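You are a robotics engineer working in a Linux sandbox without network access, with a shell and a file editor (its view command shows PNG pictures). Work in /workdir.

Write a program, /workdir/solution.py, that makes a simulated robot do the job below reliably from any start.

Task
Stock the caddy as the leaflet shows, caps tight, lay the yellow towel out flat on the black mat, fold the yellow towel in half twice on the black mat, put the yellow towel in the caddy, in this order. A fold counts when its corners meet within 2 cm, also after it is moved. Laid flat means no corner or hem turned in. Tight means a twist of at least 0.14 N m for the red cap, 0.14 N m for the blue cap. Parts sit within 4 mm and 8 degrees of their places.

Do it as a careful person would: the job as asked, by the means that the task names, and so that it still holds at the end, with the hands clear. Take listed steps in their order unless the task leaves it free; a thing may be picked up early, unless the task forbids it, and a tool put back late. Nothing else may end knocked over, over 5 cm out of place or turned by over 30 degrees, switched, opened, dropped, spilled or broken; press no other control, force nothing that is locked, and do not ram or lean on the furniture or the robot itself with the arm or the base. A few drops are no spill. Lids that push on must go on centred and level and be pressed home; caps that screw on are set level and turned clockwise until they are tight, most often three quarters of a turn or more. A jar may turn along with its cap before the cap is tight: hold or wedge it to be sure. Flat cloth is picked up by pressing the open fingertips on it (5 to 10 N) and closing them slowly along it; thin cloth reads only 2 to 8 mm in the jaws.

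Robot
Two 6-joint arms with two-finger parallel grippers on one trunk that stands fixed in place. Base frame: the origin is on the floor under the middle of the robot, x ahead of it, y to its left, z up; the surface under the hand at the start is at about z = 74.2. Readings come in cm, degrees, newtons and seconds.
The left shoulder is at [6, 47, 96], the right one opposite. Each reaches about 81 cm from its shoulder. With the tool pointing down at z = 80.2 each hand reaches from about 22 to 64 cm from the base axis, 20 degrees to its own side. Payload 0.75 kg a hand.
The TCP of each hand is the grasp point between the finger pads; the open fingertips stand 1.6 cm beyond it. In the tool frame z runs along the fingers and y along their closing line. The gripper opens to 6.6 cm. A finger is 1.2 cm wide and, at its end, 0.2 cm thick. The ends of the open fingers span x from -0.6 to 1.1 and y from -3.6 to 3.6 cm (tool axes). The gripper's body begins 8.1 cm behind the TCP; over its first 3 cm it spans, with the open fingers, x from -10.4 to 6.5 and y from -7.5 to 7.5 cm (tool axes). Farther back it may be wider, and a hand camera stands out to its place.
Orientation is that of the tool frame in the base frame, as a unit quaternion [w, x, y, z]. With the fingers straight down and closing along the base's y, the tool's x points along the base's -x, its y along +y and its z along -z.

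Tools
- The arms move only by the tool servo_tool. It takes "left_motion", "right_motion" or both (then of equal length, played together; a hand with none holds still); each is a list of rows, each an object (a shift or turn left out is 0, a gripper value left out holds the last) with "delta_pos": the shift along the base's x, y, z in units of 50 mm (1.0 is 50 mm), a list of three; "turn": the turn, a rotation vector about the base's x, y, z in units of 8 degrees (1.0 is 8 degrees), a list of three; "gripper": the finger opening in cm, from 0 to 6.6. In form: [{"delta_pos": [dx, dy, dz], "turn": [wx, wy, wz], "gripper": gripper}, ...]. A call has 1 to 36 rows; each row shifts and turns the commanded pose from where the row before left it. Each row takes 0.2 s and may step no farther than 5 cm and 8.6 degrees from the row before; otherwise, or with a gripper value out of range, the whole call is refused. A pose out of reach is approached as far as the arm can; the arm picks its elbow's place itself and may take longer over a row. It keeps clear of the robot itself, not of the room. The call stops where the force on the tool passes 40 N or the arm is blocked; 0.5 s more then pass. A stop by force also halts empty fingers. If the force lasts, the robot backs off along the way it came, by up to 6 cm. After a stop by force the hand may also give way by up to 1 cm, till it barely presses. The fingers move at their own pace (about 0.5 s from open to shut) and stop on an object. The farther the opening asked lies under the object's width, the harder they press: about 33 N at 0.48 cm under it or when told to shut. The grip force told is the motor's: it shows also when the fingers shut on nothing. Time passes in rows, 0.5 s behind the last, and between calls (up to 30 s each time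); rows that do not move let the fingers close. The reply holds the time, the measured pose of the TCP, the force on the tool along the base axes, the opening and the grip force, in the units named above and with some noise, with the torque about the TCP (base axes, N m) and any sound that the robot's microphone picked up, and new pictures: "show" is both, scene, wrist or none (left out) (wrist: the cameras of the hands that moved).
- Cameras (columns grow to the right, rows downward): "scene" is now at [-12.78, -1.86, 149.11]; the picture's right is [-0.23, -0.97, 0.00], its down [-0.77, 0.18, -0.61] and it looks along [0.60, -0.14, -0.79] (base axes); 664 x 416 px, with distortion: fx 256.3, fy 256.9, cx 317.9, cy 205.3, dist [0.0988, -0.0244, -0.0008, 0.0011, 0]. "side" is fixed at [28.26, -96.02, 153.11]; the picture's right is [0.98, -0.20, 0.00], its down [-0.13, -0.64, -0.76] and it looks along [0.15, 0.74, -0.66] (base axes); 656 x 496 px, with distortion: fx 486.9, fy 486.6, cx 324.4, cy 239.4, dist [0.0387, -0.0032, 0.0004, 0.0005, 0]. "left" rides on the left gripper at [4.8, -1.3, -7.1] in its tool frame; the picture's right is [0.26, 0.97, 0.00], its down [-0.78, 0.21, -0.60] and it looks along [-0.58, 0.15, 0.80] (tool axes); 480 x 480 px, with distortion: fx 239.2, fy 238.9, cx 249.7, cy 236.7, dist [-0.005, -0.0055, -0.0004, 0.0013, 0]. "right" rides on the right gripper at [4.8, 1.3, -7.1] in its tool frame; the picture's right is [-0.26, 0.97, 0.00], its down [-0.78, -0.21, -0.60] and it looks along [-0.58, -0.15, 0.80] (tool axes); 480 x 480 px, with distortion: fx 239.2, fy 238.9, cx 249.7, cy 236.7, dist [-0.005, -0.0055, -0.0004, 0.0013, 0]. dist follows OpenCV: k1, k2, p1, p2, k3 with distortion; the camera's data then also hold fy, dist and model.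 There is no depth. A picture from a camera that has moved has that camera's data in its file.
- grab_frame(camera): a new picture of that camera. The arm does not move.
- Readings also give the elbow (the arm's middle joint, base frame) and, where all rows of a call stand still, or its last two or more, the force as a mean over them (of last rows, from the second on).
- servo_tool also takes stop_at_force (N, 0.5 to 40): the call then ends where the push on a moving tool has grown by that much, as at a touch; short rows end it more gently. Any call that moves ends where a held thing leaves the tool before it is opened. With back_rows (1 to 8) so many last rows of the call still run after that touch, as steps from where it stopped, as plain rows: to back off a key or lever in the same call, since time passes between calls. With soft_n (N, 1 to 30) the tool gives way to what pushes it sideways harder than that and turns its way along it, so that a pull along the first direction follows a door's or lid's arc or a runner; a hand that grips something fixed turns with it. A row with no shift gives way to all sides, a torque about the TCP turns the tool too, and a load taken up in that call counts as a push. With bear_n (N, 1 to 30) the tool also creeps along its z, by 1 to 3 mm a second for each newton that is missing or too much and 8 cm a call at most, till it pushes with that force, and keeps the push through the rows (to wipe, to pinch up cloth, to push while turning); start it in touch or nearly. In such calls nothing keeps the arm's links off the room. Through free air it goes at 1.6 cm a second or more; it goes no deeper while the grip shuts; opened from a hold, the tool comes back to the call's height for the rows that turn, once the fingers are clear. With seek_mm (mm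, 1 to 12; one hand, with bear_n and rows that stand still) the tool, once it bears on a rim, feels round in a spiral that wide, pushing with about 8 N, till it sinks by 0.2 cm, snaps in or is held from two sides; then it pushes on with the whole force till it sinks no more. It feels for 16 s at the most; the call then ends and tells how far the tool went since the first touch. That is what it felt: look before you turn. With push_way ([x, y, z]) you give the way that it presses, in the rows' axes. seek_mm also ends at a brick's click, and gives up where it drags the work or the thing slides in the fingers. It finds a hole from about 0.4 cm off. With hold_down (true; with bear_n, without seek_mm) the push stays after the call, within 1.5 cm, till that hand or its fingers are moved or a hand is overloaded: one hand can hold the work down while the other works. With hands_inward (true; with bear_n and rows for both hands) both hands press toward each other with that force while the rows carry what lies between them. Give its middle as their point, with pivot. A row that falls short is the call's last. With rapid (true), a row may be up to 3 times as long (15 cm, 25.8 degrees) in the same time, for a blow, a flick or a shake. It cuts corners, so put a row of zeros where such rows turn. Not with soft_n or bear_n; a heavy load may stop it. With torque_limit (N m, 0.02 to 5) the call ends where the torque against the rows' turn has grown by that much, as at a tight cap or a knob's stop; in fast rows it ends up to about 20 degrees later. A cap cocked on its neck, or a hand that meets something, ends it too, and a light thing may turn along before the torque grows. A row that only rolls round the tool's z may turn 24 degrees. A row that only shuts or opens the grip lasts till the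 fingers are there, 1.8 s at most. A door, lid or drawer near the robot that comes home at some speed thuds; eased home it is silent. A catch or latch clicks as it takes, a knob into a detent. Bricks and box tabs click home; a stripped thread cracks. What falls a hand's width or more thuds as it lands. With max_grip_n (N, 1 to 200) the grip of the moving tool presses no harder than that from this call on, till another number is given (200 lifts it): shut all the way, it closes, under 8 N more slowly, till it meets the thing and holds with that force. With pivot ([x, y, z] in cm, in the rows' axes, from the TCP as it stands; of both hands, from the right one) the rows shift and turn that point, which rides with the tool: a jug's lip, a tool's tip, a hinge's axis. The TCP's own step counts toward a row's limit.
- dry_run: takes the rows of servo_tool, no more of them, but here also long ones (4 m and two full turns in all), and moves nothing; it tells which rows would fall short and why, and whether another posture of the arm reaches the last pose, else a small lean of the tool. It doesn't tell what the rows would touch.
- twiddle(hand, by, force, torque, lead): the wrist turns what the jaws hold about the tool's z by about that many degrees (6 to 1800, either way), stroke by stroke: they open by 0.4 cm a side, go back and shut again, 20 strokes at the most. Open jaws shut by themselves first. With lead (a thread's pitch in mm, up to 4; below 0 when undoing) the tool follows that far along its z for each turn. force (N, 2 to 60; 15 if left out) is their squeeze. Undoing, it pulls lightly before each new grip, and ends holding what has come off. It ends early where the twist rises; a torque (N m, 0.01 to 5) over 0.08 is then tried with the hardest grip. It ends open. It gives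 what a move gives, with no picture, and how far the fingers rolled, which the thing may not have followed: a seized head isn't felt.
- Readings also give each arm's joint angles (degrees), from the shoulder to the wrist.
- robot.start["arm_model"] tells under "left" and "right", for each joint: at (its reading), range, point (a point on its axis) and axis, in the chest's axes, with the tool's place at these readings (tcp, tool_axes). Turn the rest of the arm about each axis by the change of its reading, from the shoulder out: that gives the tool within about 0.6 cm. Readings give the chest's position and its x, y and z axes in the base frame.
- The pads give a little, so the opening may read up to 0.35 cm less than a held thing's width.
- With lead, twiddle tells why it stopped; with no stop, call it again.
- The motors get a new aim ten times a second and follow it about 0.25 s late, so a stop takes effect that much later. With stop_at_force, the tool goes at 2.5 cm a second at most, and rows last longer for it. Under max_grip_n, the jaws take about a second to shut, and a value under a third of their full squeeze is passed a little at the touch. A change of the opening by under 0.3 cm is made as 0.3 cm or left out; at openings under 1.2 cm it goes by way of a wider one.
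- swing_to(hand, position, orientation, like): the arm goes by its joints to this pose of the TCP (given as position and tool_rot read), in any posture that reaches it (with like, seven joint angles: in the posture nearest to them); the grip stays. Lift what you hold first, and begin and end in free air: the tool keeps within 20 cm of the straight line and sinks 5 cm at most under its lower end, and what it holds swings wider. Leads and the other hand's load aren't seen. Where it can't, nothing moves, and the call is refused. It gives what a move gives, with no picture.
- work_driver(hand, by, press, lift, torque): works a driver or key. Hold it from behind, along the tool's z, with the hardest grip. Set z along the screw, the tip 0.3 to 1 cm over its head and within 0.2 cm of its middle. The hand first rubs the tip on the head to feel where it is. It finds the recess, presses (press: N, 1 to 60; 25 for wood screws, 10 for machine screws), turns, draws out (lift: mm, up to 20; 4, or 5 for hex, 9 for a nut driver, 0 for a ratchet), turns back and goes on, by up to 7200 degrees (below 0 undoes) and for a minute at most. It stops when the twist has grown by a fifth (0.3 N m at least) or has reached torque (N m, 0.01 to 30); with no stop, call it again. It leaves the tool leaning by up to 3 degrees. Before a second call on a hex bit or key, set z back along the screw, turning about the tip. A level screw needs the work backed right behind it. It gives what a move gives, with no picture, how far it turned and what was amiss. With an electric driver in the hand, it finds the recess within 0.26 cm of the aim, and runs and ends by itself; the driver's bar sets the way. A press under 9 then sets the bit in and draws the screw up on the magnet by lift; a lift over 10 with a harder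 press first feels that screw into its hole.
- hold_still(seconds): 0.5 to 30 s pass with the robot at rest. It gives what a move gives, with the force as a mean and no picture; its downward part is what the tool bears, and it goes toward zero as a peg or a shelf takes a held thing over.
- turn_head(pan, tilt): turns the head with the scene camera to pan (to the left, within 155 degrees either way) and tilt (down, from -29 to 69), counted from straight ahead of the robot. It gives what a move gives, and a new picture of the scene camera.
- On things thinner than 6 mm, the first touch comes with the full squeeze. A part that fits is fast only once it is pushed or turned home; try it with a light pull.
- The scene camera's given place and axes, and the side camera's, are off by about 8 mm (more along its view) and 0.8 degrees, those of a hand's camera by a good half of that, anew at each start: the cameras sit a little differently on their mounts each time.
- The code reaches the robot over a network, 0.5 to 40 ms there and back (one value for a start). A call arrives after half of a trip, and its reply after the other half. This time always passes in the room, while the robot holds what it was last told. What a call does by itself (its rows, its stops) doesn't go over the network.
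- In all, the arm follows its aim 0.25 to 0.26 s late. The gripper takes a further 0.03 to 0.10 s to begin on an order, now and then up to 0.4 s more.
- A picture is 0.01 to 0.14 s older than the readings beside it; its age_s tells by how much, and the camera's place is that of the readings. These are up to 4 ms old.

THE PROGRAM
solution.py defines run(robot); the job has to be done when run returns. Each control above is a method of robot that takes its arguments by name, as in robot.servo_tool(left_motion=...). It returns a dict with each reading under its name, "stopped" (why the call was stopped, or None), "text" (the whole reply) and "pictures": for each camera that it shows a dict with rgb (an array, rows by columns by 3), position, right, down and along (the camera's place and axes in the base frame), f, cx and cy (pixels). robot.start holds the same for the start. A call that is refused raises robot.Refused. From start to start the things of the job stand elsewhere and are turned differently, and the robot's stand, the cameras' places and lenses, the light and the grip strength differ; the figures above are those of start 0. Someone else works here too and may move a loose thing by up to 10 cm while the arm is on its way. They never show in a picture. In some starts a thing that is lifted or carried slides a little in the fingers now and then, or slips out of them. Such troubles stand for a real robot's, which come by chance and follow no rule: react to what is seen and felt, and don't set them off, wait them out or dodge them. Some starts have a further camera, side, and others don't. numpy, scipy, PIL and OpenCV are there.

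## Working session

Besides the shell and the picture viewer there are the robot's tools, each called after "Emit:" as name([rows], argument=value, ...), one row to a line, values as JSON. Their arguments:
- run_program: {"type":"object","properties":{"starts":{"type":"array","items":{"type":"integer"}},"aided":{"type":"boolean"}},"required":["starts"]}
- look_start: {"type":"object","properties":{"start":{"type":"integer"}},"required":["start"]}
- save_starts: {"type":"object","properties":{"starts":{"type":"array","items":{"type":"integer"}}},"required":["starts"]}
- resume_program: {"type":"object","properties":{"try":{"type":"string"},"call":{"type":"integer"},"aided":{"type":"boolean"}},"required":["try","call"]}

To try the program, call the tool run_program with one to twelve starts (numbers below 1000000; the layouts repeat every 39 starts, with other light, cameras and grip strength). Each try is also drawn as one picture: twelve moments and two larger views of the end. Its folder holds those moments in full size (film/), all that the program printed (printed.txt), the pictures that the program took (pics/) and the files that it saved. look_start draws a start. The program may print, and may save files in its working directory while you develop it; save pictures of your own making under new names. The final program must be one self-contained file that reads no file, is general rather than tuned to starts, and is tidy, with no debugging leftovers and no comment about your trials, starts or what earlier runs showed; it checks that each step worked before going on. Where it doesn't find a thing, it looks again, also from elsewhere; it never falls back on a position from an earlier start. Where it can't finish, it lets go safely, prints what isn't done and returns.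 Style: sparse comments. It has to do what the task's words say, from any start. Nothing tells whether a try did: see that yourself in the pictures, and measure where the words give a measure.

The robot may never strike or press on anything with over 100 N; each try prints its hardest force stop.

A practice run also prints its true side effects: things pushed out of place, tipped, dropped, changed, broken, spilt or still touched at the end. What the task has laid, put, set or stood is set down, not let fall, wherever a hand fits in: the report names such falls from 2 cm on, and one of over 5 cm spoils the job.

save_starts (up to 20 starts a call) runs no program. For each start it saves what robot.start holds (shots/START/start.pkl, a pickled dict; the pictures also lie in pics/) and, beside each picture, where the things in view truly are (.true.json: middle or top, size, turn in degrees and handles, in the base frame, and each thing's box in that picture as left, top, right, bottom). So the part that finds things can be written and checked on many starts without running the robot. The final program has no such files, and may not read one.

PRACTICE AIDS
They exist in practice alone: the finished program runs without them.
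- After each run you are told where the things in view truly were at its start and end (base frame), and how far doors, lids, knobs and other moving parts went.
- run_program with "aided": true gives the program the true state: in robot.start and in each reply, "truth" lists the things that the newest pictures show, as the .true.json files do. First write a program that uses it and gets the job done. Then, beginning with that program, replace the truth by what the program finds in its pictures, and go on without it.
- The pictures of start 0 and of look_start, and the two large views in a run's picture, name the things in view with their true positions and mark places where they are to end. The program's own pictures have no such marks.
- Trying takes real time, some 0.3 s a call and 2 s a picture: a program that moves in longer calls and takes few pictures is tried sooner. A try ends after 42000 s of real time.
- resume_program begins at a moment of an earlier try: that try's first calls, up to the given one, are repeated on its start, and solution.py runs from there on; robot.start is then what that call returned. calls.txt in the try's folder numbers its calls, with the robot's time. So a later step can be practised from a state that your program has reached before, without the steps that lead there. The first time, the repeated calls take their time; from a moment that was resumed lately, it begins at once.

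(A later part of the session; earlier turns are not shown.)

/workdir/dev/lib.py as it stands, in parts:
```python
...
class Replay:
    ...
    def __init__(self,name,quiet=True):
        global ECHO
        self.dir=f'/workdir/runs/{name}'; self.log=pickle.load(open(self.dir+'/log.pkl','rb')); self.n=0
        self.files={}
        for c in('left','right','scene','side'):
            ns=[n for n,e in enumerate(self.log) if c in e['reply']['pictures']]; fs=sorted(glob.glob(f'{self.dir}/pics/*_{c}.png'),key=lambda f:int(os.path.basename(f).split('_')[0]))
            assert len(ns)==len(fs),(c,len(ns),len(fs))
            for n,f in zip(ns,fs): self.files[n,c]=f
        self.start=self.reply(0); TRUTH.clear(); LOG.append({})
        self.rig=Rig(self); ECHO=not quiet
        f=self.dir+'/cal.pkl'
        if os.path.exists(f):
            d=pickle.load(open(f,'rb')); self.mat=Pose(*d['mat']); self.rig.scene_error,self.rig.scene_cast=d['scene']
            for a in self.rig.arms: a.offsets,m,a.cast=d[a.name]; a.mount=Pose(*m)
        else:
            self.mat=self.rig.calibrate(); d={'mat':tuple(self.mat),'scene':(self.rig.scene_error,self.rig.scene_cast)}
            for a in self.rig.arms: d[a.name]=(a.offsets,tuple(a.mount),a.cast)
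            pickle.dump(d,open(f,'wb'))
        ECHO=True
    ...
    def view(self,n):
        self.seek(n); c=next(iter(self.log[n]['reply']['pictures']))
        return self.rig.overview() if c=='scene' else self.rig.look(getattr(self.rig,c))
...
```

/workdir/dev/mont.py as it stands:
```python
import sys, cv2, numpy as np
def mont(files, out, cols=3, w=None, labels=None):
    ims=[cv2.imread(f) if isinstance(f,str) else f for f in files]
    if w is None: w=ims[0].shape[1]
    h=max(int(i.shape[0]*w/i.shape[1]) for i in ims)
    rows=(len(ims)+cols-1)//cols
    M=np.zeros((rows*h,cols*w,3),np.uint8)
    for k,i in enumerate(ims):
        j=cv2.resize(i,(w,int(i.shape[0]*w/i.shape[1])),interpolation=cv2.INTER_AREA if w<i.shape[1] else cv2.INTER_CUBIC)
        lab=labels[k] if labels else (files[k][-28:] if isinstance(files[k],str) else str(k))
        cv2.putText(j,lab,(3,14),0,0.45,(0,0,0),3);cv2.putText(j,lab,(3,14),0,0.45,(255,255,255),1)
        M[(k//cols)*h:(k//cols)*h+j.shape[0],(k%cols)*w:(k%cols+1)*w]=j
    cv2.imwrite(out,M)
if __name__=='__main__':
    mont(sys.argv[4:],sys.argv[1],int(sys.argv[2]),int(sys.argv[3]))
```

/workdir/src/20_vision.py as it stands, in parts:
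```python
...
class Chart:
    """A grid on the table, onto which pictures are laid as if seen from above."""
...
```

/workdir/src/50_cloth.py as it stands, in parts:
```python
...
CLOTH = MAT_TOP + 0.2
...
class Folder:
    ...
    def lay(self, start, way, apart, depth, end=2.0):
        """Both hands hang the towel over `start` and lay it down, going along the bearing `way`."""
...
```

```bash
cd /workdir
for s in 0 1 2 3 5 7 8 9 10 11; do echo == $s $(grep OPT runs/010_start$s/notes.txt | cut -c1-40); grep -E "^[0-9]+ (state|kite|second|FAIL)" runs/010_start$s/notes.txt | cut -c1-130; done
```

```text
== 0 16 OPT {'iron': 1, 'hem': 0, 'yaw': 30,
202 state 232.50 -8.75 [24.91 10.59 18.95 5.46] [18.13 14.43] [106.99 149.09 128.04 126.87] 4.26 False
215 kite 18.96 [46.50 18.25 74.40] 79.36 89.45
223 FAIL the right hand can't reach the towel
225 state 230.00 -23.96 [25.40 1.77 26.16 4.60] [18.16 18.51] [107.58 88.87 133.89 128.04] 9.09 False
238 kite 38.35 [32.75 -5.50 74.40] 70.18 89.45
258 second [36.50 -9.50 74.40] 16.07 119.27 26.72
280 state 312.12 19.24 [14.30 30.91 2.24 29.59] [21.70 21.78] [132.72 104.07 114.59 155.52] 3.73 True
293 kite 36.15 [47.00 2.25 74.40] -73.13 139.73
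314 kite 62.33 [42.25 -30.50 74.40] 89.15 117.51
334 second [43.75 -33.00 74.40] 26.11 112.25 58.13
338 FAIL stopped in row 2 (right hand): the force on the tool passed its limit at 45 N (the readings are from after the stop); the
348 state 285.69 -8.37 [9.37 15.23 14.71 20.44] [16.05 13.94] [90.62 143.82 126.87 120.44] 4.37 False
352 FAIL stopped in row 2 (right hand): the force on the tool passed its limit at 40 N (the readings are from after the stop); the
355 state 288.31 -7.85 [13.54 11.39 15.10 19.60] [15.40 13.83] [108.75 150.84 146.75 121.02] 2.89 False
368 kite 26.58 [38.00 -6.50 74.40] -97.44 153.18
389 kite 35.18 [38.00 -2.75 74.40] 66.06 119.85
410 kite 40.95 [36.50 8.50 74.40] -91.53 124.53
430 second [30.75 2.75 74.40] 2.90 109.91 27.26
== 1 16 OPT {'iron': 1, 'hem': 0, 'yaw': 30,
204 state 259.31 19.03 [14.01 10.75 21.84 13.40] [17.41 12.27] [123.36 151.42 96.47 144.41] 3.61 False
217 kite 39.05 [30.00 -6.00 74.40] 57.80 95.88
237 second [37.00 -10.50 74.40] 19.78 111.67 27.70
258 state 896.94 1.51 [32.01 27.12 27.75 27.56] [28.55 28.64] [129.79 131.55 105.24 120.44] 2.21 True
268 FAIL stopped in row 2 (right hand): the held thing left the tool; the commanded pose is now the measured one
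278 state 870.50 -0.56 [30.51 29.01 28.25 28.54] [29.13 29.01] [121.02 100.56 91.21 96.47] 1.70 True
306 state 947.88 0.00 [30.26 32.25 28.11 29.07] [29.01 30.76] [119.27 104.07 126.28 92.96] 1.21 True
333 state 958.06 0.00 [29.50 31.00 30.26 30.27] [30.38 30.14] [116.93 105.82 115.18 73.08] 1.74 True
== 2 16 OPT {'iron': 0, 'hem': 0, 'yaw': 30,
211 state 254.19 -4.29 [23.97 9.49 18.25 9.17] [17.10 15.23] [120.44 129.79 132.13 125.12] 3.72 False
224 kite 38.13 [43.00 -5.25 74.40] 97.12 97.05
244 second [25.00 11.25 74.40] -4.99 118.10 27.01
266 state 611.38 5.91 [23.54 24.90 24.51 29.56] [25.79 25.45] [111.67 106.41 80.10 104.65] 3.22 False
279 kite 33.98 [39.25 -1.50 74.40] 78.96 156.10
300 kite 41.49 [34.25 9.25 74.40] -78.65 86.53
320 second [32.25 7.25 74.40] -8.50 119.85 29.15
341 state 809.06 -4.09 [24.83 30.34 26.75 32.10] [26.41 30.66] [127.45 82.44 91.79 114.01] 3.25 False
366 state 759.81 6.34 [28.65 26.44 23.11 28.26] [26.39 26.70] [123.95 141.49 150.84 108.16] 2.58 False
391 state 760.56 9.46 [28.49 26.93 23.68 26.84] [26.24 26.62] [118.10 130.38 147.92 108.75] 2.15 False
== 3 16 OPT {'iron': 0, 'hem': 1, 'yaw': 0, '
227 state 281.50 -26.57 [26.10 4.03 24.19 9.62] [18.39 18.20] [116.35 142.07 151.42 133.30] 4.06 False
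240 kite 37.27 [45.00 -4.00 74.40] 72.73 136.22
260 second [39.75 -10.50 74.40] 17.02 142.07 25.75
282 state 707.38 0.00 [18.51 30.76 26.27 33.00] [28.80 25.95] [150.26 75.42 94.71 140.90] 3.11 False
295 kite 50.24 [63.25 10.50 74.40] -133.08 100.56
315 second [31.50 28.50 74.40] -10.66 152.01 51.08
328 FAIL stopped in row 1 (right hand): the force on the tool passed its limit at 40 N (the readings are from after the stop); the
340 state 304.50 -3.58 [18.39 20.50 7.36 20.08] [17.17 15.88] [128.04 156.10 123.95 141.49] 1.84 False
353 kite 31.21 [37.25 1.50 74.40] 65.73 118.10
374 kite 37.65 [42.00 5.00 74.40] -102.74 129.21
394 second [29.75 4.50 74.40] -12.35 140.32 27.71
416 state 734.56 -2.39 [19.03 31.25 27.02 32.01] [25.44 29.42] [133.30 69.57 105.24 113.42] 2.67 False
424 FAIL the towel is not in the fingers
427 state 741.25 -1.55 [18.79 31.63 27.26 32.26] [25.35 29.80] [133.89 74.84 111.67 114.01] 2.65 False
440 kite 42.65 [35.75 -10.25 74.40] 78.14 114.59
460 second [35.75 -9.75 74.40] 8.71 136.81 28.65
== 5 16 OPT {'iron': 1, 'hem': 0, 'yaw': 30,
225 state 233.19 -3.37 [22.34 14.87 18.11 5.22] [17.51 13.54] [121.61 126.28 116.93 129.21] 2.93 False
238 kite 38.87 [37.00 -6.75 74.40] 78.75 135.64
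258 second [22.00 3.00 74.40] 21.43 144.41 30.87
280 state 397.00 -21.04 [17.83 12.35 26.30 28.46] [23.66 16.95] [144.41 128.62 70.74 130.96] 4.35 False
293 kite 31.59 [35.50 1.25 74.40] 84.74 130.38
314 kite 39.34 [34.00 7.00 74.40] -100.84 119.27
334 second [30.50 6.00 74.40] -7.84 111.08 29.21
356 state 970.50 0.00 [31.75 28.63 28.04 32.27] [31.52 28.63] [116.93 109.33 108.75 120.44] 1.98 False
366 FAIL the towel is not in the fingers
376 state 976.69 5.30 [29.56 29.82 30.55 32.41] [30.33 30.81] [118.10 92.37 111.67 109.91] 2.50 False
391 FAIL stopped in row 18 (left hand): the held thing left the tool; the commanded pose is now the measured one
403 state 807.81 -6.27 [27.47 20.69 28.20 31.67] [24.39 28.84] [149.09 115.76 119.27 117.51] 3.27 True
== 7 16 OPT {'iron': 1, 'hem': 1, 'yaw': 0, '
211 state 215.50 -21.80 [22.19 2.80 20.40 10.96] [14.88 16.23] [121.61 129.21 125.12 132.72] 4.06 False
224 kite 39.04 [47.50 -6.25 74.40] 77.36 135.05
244 second [28.75 4.75 74.40] 11.39 167.79 29.41
266 state 385.62 -40.87 [31.59 22.87 6.25 27.59] [19.17 21.60] [102.90 144.41 138.56 98.22] 4.21 False
276 FAIL stopped in row 21 (right hand): the held thing left the tool; the commanded pose is now the measured one
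279 state 240.44 5.53 [19.47 7.32 17.93 10.00] [13.68 15.35] [116.35 110.50 135.64 153.76] 3.95 False
292 kite 28.66 [44.25 4.50 74.40] 87.48 153.18
313 kite 31.69 [45.25 -1.25 74.40] -95.02 133.30
334 kite 41.61 [34.25 -8.50 74.40] 79.86 124.53
354 second [26.50 3.75 74.40] 15.10 156.69 31.68
376 state 456.56 24.48 [18.81 37.57 2.14 31.25] [26.77 22.66] [104.65 116.35 91.79 173.64] 8.94 True
389 kite 36.01 [49.75 3.00 74.40] -88.77 146.16
410 kite 38.93 [34.25 -6.00 74.40] 104.62 116.93
430 second [32.25 -4.50 74.40] 4.99 119.85 30.44
452 state 842.31 5.01 [25.01 31.52 27.57 30.48] [29.13 28.32] [123.95 84.19 101.73 129.21] 2.52 True
== 8 16 OPT {'iron': 1, 'hem': 0, 'yaw': 30,
198 state 208.69 0.00 [22.16 11.56 18.25 2.26] [16.22 13.20] [114.01 147.33 102.31 125.70] 4.23 False
211 kite 39.50 [34.50 -6.75 74.40] 78.89 126.87
231 second [34.50 -7.25 74.40] 12.68 117.51 27.83
253 state 624.38 0.00 [17.61 27.69 28.50 26.17] [26.14 23.25] [130.96 106.41 97.64 131.55] 2.38 False
266 kite 53.06 [59.50 -16.75 74.40] 94.08 132.72
286 second [33.75 -13.50 74.40] 34.12 132.13 38.82
308 state 406.56 -32.07 [18.17 18.88 13.33 30.86] [21.63 18.36] [123.95 151.42 76.59 161.95] 4.20 True
321 kite 39.02 [28.75 5.50 74.40] -74.73 99.98
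341 second [31.50 3.75 74.40] -11.22 111.67 27.78
363 state 935.81 -6.22 [31.20 30.76 26.39 30.27] [30.42 28.79] [123.36 110.50 112.84 105.82] 1.83 False
388 state 912.81 0.00 [31.27 27.04 30.03 27.39] [28.38 29.57] [116.35 120.44 133.30 118.68] 1.38 False
398 FAIL stopped in row 2 (right hand): the held thing left the tool; the commanded pose is now the measured one
== 9 16 OPT {'iron': 1, 'hem': 1, 'yaw': 0, '
210 state 221.25 0.00 [24.06 4.19 19.66 10.06] [13.70 18.31] [126.28 119.85 153.76 128.62] 3.97 False
223 kite 29.54 [39.00 3.25 74.40] 85.21 123.95
244 kite 39.99 [35.25 7.75 74.40] -94.73 135.05
264 second [34.50 2.00 74.40] -5.89 121.61 23.57
286 state 879.12 -3.08 [31.04 31.27 24.77 28.40] [29.29 28.28] [124.53 74.84 123.36 136.81] 3.86 False
311 state 893.75 -2.98 [31.11 31.25 24.81 28.83] [29.27 28.57] [121.02 73.08 102.31 135.05] 4.16 False
321 FAIL stopped in row 2 (left hand): the held thing left the tool; the commanded pose is now the measured one
331 state 874.31 1.67 [30.51 28.05 29.09 26.50] [28.36 28.75] [114.59 74.84 135.05 128.62] 2.81 False
341 FAIL the towel is not in the fingers
351 state 868.56 4.62 [29.61 27.32 29.93 26.60] [28.14 28.65] [122.78 76.59 149.67 132.13] 2.38 False
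361 FAIL stopped in row 2 (left hand): the held thing left the tool; the commanded pose is now the measured one
== 10 16 OPT {'iron': 0, 'hem': 1, 'yaw': 0, '
200 state 236.19 -45.00 [4.78 22.02 15.95 19.46] [14.17 17.52] [143.82 114.59 103.48 136.22] 1.98 False
213 kite 41.89 [47.50 -8.50 74.40] 92.79 122.19
233 second [30.75 -6.50 74.40] 14.45 112.25 29.97
254 state 747.31 0.00 [20.31 29.75 26.59 32.96] [30.16 24.79] [123.36 108.16 78.93 136.22] 2.82 True
267 kite 42.06 [42.50 9.50 74.40] -105.63 116.93
287 second [31.25 7.50 74.40] -14.09 114.59 30.51
309 state 985.62 -7.31 [31.85 28.54 29.12 32.35] [30.98 29.85] [114.59 103.48 114.59 119.85] 1.27 False
335 state 1007.75 -4.51 [31.81 28.29 29.81 32.25] [31.03 29.96] [117.51 102.90 109.91 121.02] 1.23 False
362 state 1071.50 0.00 [31.30 30.75 31.25 32.75] [31.13 31.88] [135.05 116.35 111.08 119.85] 1.13 True
== 11 16 OPT {'iron': 0, 'hem': 1, 'yaw': 0, '
203 state 215.38 2.86 [21.18 15.53 14.85 7.43] [18.26 10.64] [109.91 110.50 109.91 143.24] 3.58 False
216 kite 35.99 [44.50 -2.50 74.40] 95.39 153.76
237 kite 61.29 [41.00 29.50 74.40] -97.45 130.38
257 second [42.25 32.75 74.40] -17.15 98.22 57.26
279 state 311.44 -14.16 [11.07 31.02 2.92 29.83] [23.11 20.57] [105.82 145.58 84.19 127.45] 7.22 False
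289 FAIL stopped in row 15 (left hand): the held thing left the tool; the commanded pose is now the measured one
292 state 304.06 9.83 [23.68 16.62 13.60 16.55] [15.70 18.68] [136.22 132.13 149.09 119.27] 3.40 True
305 kite 40.66 [34.50 -8.25 74.40] 79.06 136.81
325 second [30.25 -6.00 74.40] 12.98 116.35 29.37
337 FAIL stopped in row 6 (left hand): the held thing left the tool; the commanded pose is now the measured one
347 state 482.12 -17.24 [27.85 13.43 29.74 8.61] [19.61 23.68] [167.21 127.45 143.82 118.68] 6.49 True
360 kite 41.60 [35.25 -9.25 74.40] 81.68 98.81
380 second [31.50 -5.50 74.40] 8.45 122.19 28.32
402 state 718.94 4.48 [18.76 32.26 28.09 31.15] [29.38 25.81] [123.36 106.99 81.85 133.30] 2.90 True
415 kite 43.37 [48.00 10.00 74.40] -98.71 99.39
435 second [31.75 6.75 74.40] -13.29 114.01 29.34
```

```bash
cd /workdir; for s in 4 6; do echo == $s;  grep -E "^[0-9]+ (twist|regrip|on|capped|FAIL|seek)" runs/010_start$s/notes.txt | cut -c1-130 | tail -32; done
```

```text
== 4
145 twist 50 15 0.12 -4 -2 18 4.05 
152 regrip [-0.24 0.14 0.34] 4.15 true [0.00 0.00 7.60] yaw cap 57.0 bottle -59.0 tilt 0.0
153 twist 50 15 0.11 -14 -2 16 4.08 
154 twist 50 15 0.14 -13 -3 16 4.05 
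155 twist 50 15 0.28 -6 -2 19 4.05 
156 twist 33 15 0.29 -15 -4 17 4.05 
159 capped [-0.01 -0.05 4.01] [-0.01 0.02] 1.00 true [0.00 0.00 7.50] [0.13 0.01 -3.25] yaw cap -123.0 bottle -112.0 tilt 0.0
194 on [0.21 -0.05 -0.82] true [0.20 0.10 8.00] yaw cap -131.0 bottle 159.0 tilt 2.0
196 twist 150 6 0.12 1 1 9 4.08 
201 regrip [-0.11 0.15 0.10] 4.40 true [0.10 0.00 7.90] yaw cap 80.0 bottle 153.0 tilt 1.0
202 twist 50 15 0.03 -11 1 17 4.08 
203 twist 50 15 0.06 -14 1 15 4.05 
204 twist 50 15 0.05 -14 2 16 4.05 
205 twist 50 15 0.22 -15 1 18 4.05 
206 twist 50 15 0.30 -2 0 18 4.05 
207 twist 33 15 0.23 -1 -1 18 4.05 
212 regrip [-0.29 0.30 0.37] 4.20 true [0.00 0.10 7.50] yaw cap 160.0 bottle 142.0 tilt 1.0
213 twist 33 15 0.01 -12 0 16 4.08 
214 twist 33 15 0.00 -14 0 16 4.08 
215 twist 33 15 0.08 -17 0 16 4.05 
216 twist 33 15 0.19 -16 0 18 4.05 
217 twist 33 15 0.12 -17 2 17 4.05 
218 twist 33 15 0.16 -12 1 16 4.05 
219 twist 33 15 0.16 -7 0 18 4.05 
220 twist 33 15 0.24 -3 0 19 4.05 
221 twist 33 15 0.18 -3 -1 18 4.05 
227 regrip [-0.31 0.21 0.22] 3.93 true [0.00 0.10 7.40] yaw cap -136.0 bottle 131.0 tilt 1.0
228 twist 33 15 0.13 -5 -2 19 4.02 
229 twist 33 15 0.13 -11 -6 15 2.34 
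230 twist 33 15 -0.04 -4 0 -2 0.00 stopped in row 4 (right hand): the held thing left
238 regrip [0.05 0.23 0.11] 3.18 true [-0.40 0.10 7.30] yaw cap -153.0 bottle 125.0 tilt 6.0
238 FAIL the blue cap is not in the fingers
== 6
129 on [0.12 0.08 -0.45] true [0.00 0.00 7.90] yaw cap -149.0 bottle -62.0 tilt 1.0
131 twist 150 6 0.11 -1 -3 9 4.10 
139 regrip [-0.64 0.26 -0.03] 4.43 true [0.00 0.00 7.90] yaw cap 62.0 bottle -70.0 tilt 1.0
140 twist 50 15 0.11 -11 -2 15 4.08 
141 twist 50 15 0.27 -10 -2 16 4.08 
142 twist 50 15 0.26 2 -2 19 4.08 
143 twist 50 15 0.17 4 -1 18 4.08 
144 twist 50 15 0.28 2 -2 16 4.08 
145 twist 33 15 0.18 0 -1 18 4.08 
152 regrip [-0.26 0.10 0.44] 4.27 true [0.10 0.00 7.70] yaw cap 150.0 bottle -123.0 tilt 1.0
153 twist 33 15 0.00 -13 -2 15 4.08 
154 twist 33 15 0.38 -12 -4 17 4.08 
157 capped [0.00 0.13 4.10] [-0.00 -0.01] 0.95 true [0.00 0.00 7.60] [0.13 0.01 -3.25] yaw cap 81.0 bottle -137.0 tilt 0.0
191 on [0.12 0.02 -0.57] true [0.00 0.00 7.90] yaw cap -173.0 bottle -163.0 tilt 0.0
193 twist 150 6 0.09 1 0 10 4.10 
201 regrip [-0.52 0.32 0.05] 4.49 true [0.00 0.00 7.80] yaw cap 36.0 bottle -172.0 tilt 0.0
202 twist 50 15 -0.01 -11 0 15 4.08 
203 twist 50 15 0.18 -11 1 14 4.08 
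204 twist 50 15 0.21 -1 -2 16 4.08 
205 twist 50 15 0.20 1 -2 19 4.08 
206 twist 50 15 0.29 0 -2 17 4.08 
207 twist 33 15 0.19 -4 -2 18 4.08 
213 regrip [0.14 -0.15 -0.01] 3.82 true [-0.10 0.10 7.60] yaw cap 112.0 bottle 163.0 tilt 2.0
214 twist 33 15 0.26 -10 -3 17 3.15 
215 twist 33 15 -0.05 9 -3 0 0.00 stopped in row 5 (right hand): the held thing left
223 regrip [0.01 0.18 0.06] 2.80 true [-0.50 -0.10 7.60] yaw cap 92.0 bottle 166.0 tilt 6.0
223 FAIL the blue cap is not in the fingers
```

```bash
cd /workdir; cat > dev/sv.py <<'E'
# usage: sv.py run tags starts... : scene pictures (rectified) at notes with these tags
exec(open('/workdir/dev/lib.py').read())
run,tags=sys.argv[1],sys.argv[2].split(',')
ims=[];lab=[]
ch=Chart((18,-45),(74,45),0.3)
def load(r,n,c):
    return r.view(n)
rows=[]
for s in sys.argv[3:]:
    try: r=Replay(f'{run}_start{s}')
    except Exception as e: print(s,e); continue
    for l in open(r.dir+'/notes.txt'):
        w=l.split()
        if len(w)>1 and w[1][1:] in tags and w[1][0]=='@':
            n=int(w[0])
            if (n,'scene') not in r.files: continue
            v=r.view(n)
            im=np.dstack([ch.lay(v,v.rgb[...,k],CLOTH) for k in(2,1,0)])[::-1,::-1]
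            ims.append(np.clip(im,0,255).astype(np.uint8)); lab.append(f'{s}:{n} {w[1][1:4]}')
mont(ims,'v/a.png',int(os.environ.get('C',7)),int(os.environ.get('W',240)),lab)
E
sed -i 's/            self.mat=self.rig.calibrate()/            self.mat=self.rig.calibrate()/' dev/lib.py; python3 dev/sv.py 010 survey,glance 1 2 10 8 9
```

```text
(no output)
```

View /workdir/v/a.png

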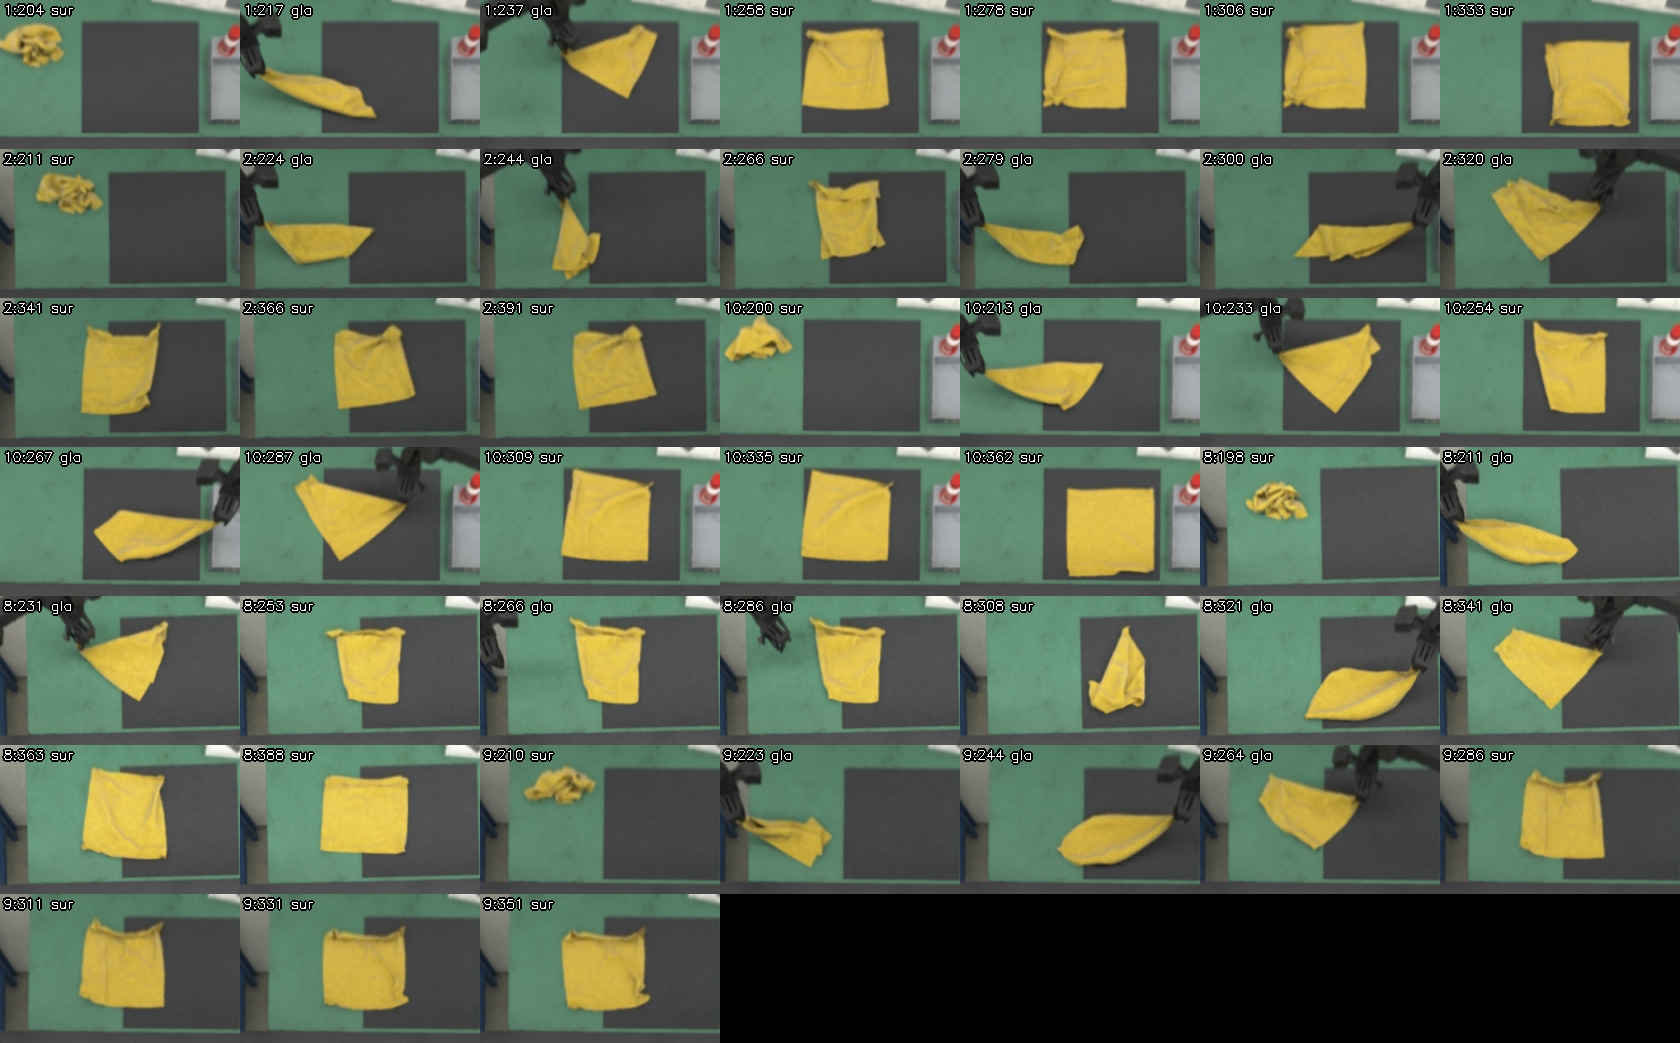

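```bash
cd /workdir && ls src dev runs | head -100 && wc -l src/*.py
```

```text
dev:
base0.py
build.sh
cal.py
cal2.py
cam.py
cl0.py
ed.py
exp2.py
exp3.py
fing.py
foot.py
geo.py
lg.py
lib.py
m_cap.py
mock.py
mont.py
sv.py
t1.py
t10.py
t11.py
t12.py
t2.py
t20.py
t3.py
t4.py
t5.py
t6.py
t7.py
t8.py
t9.py
table.py
tm.py

runs:
003_start0
004_start0
004_start5
004_start7
005_start0
005_start1
005_start10
005_start11
005_start19
005_start21
005_start23
005_start32
005_start33
005_start4
005_start6
005_start7
006_start0
006_start10
006_start19
006_start33
007_start10
007_start33
008_start10
008_start5
008_start7
009_start1
009_start10
009_start2
009_start3
009_start4
009_start5
009_start7
010_start0
010_start1
010_start10
010_start11
010_start2
010_start3
010_start4
010_start5
010_start6
010_start7
010_start8
010_start9

src:
10_base.py
20_vision.py
30_rig.py
40_parts.py
50_cloth.py
90_main.py
  127 src/10_base.py
  281 src/20_vision.py
  236 src/30_rig.py
  251 src/40_parts.py
  332 src/50_cloth.py
    8 src/90_main.py
 1235 total
```

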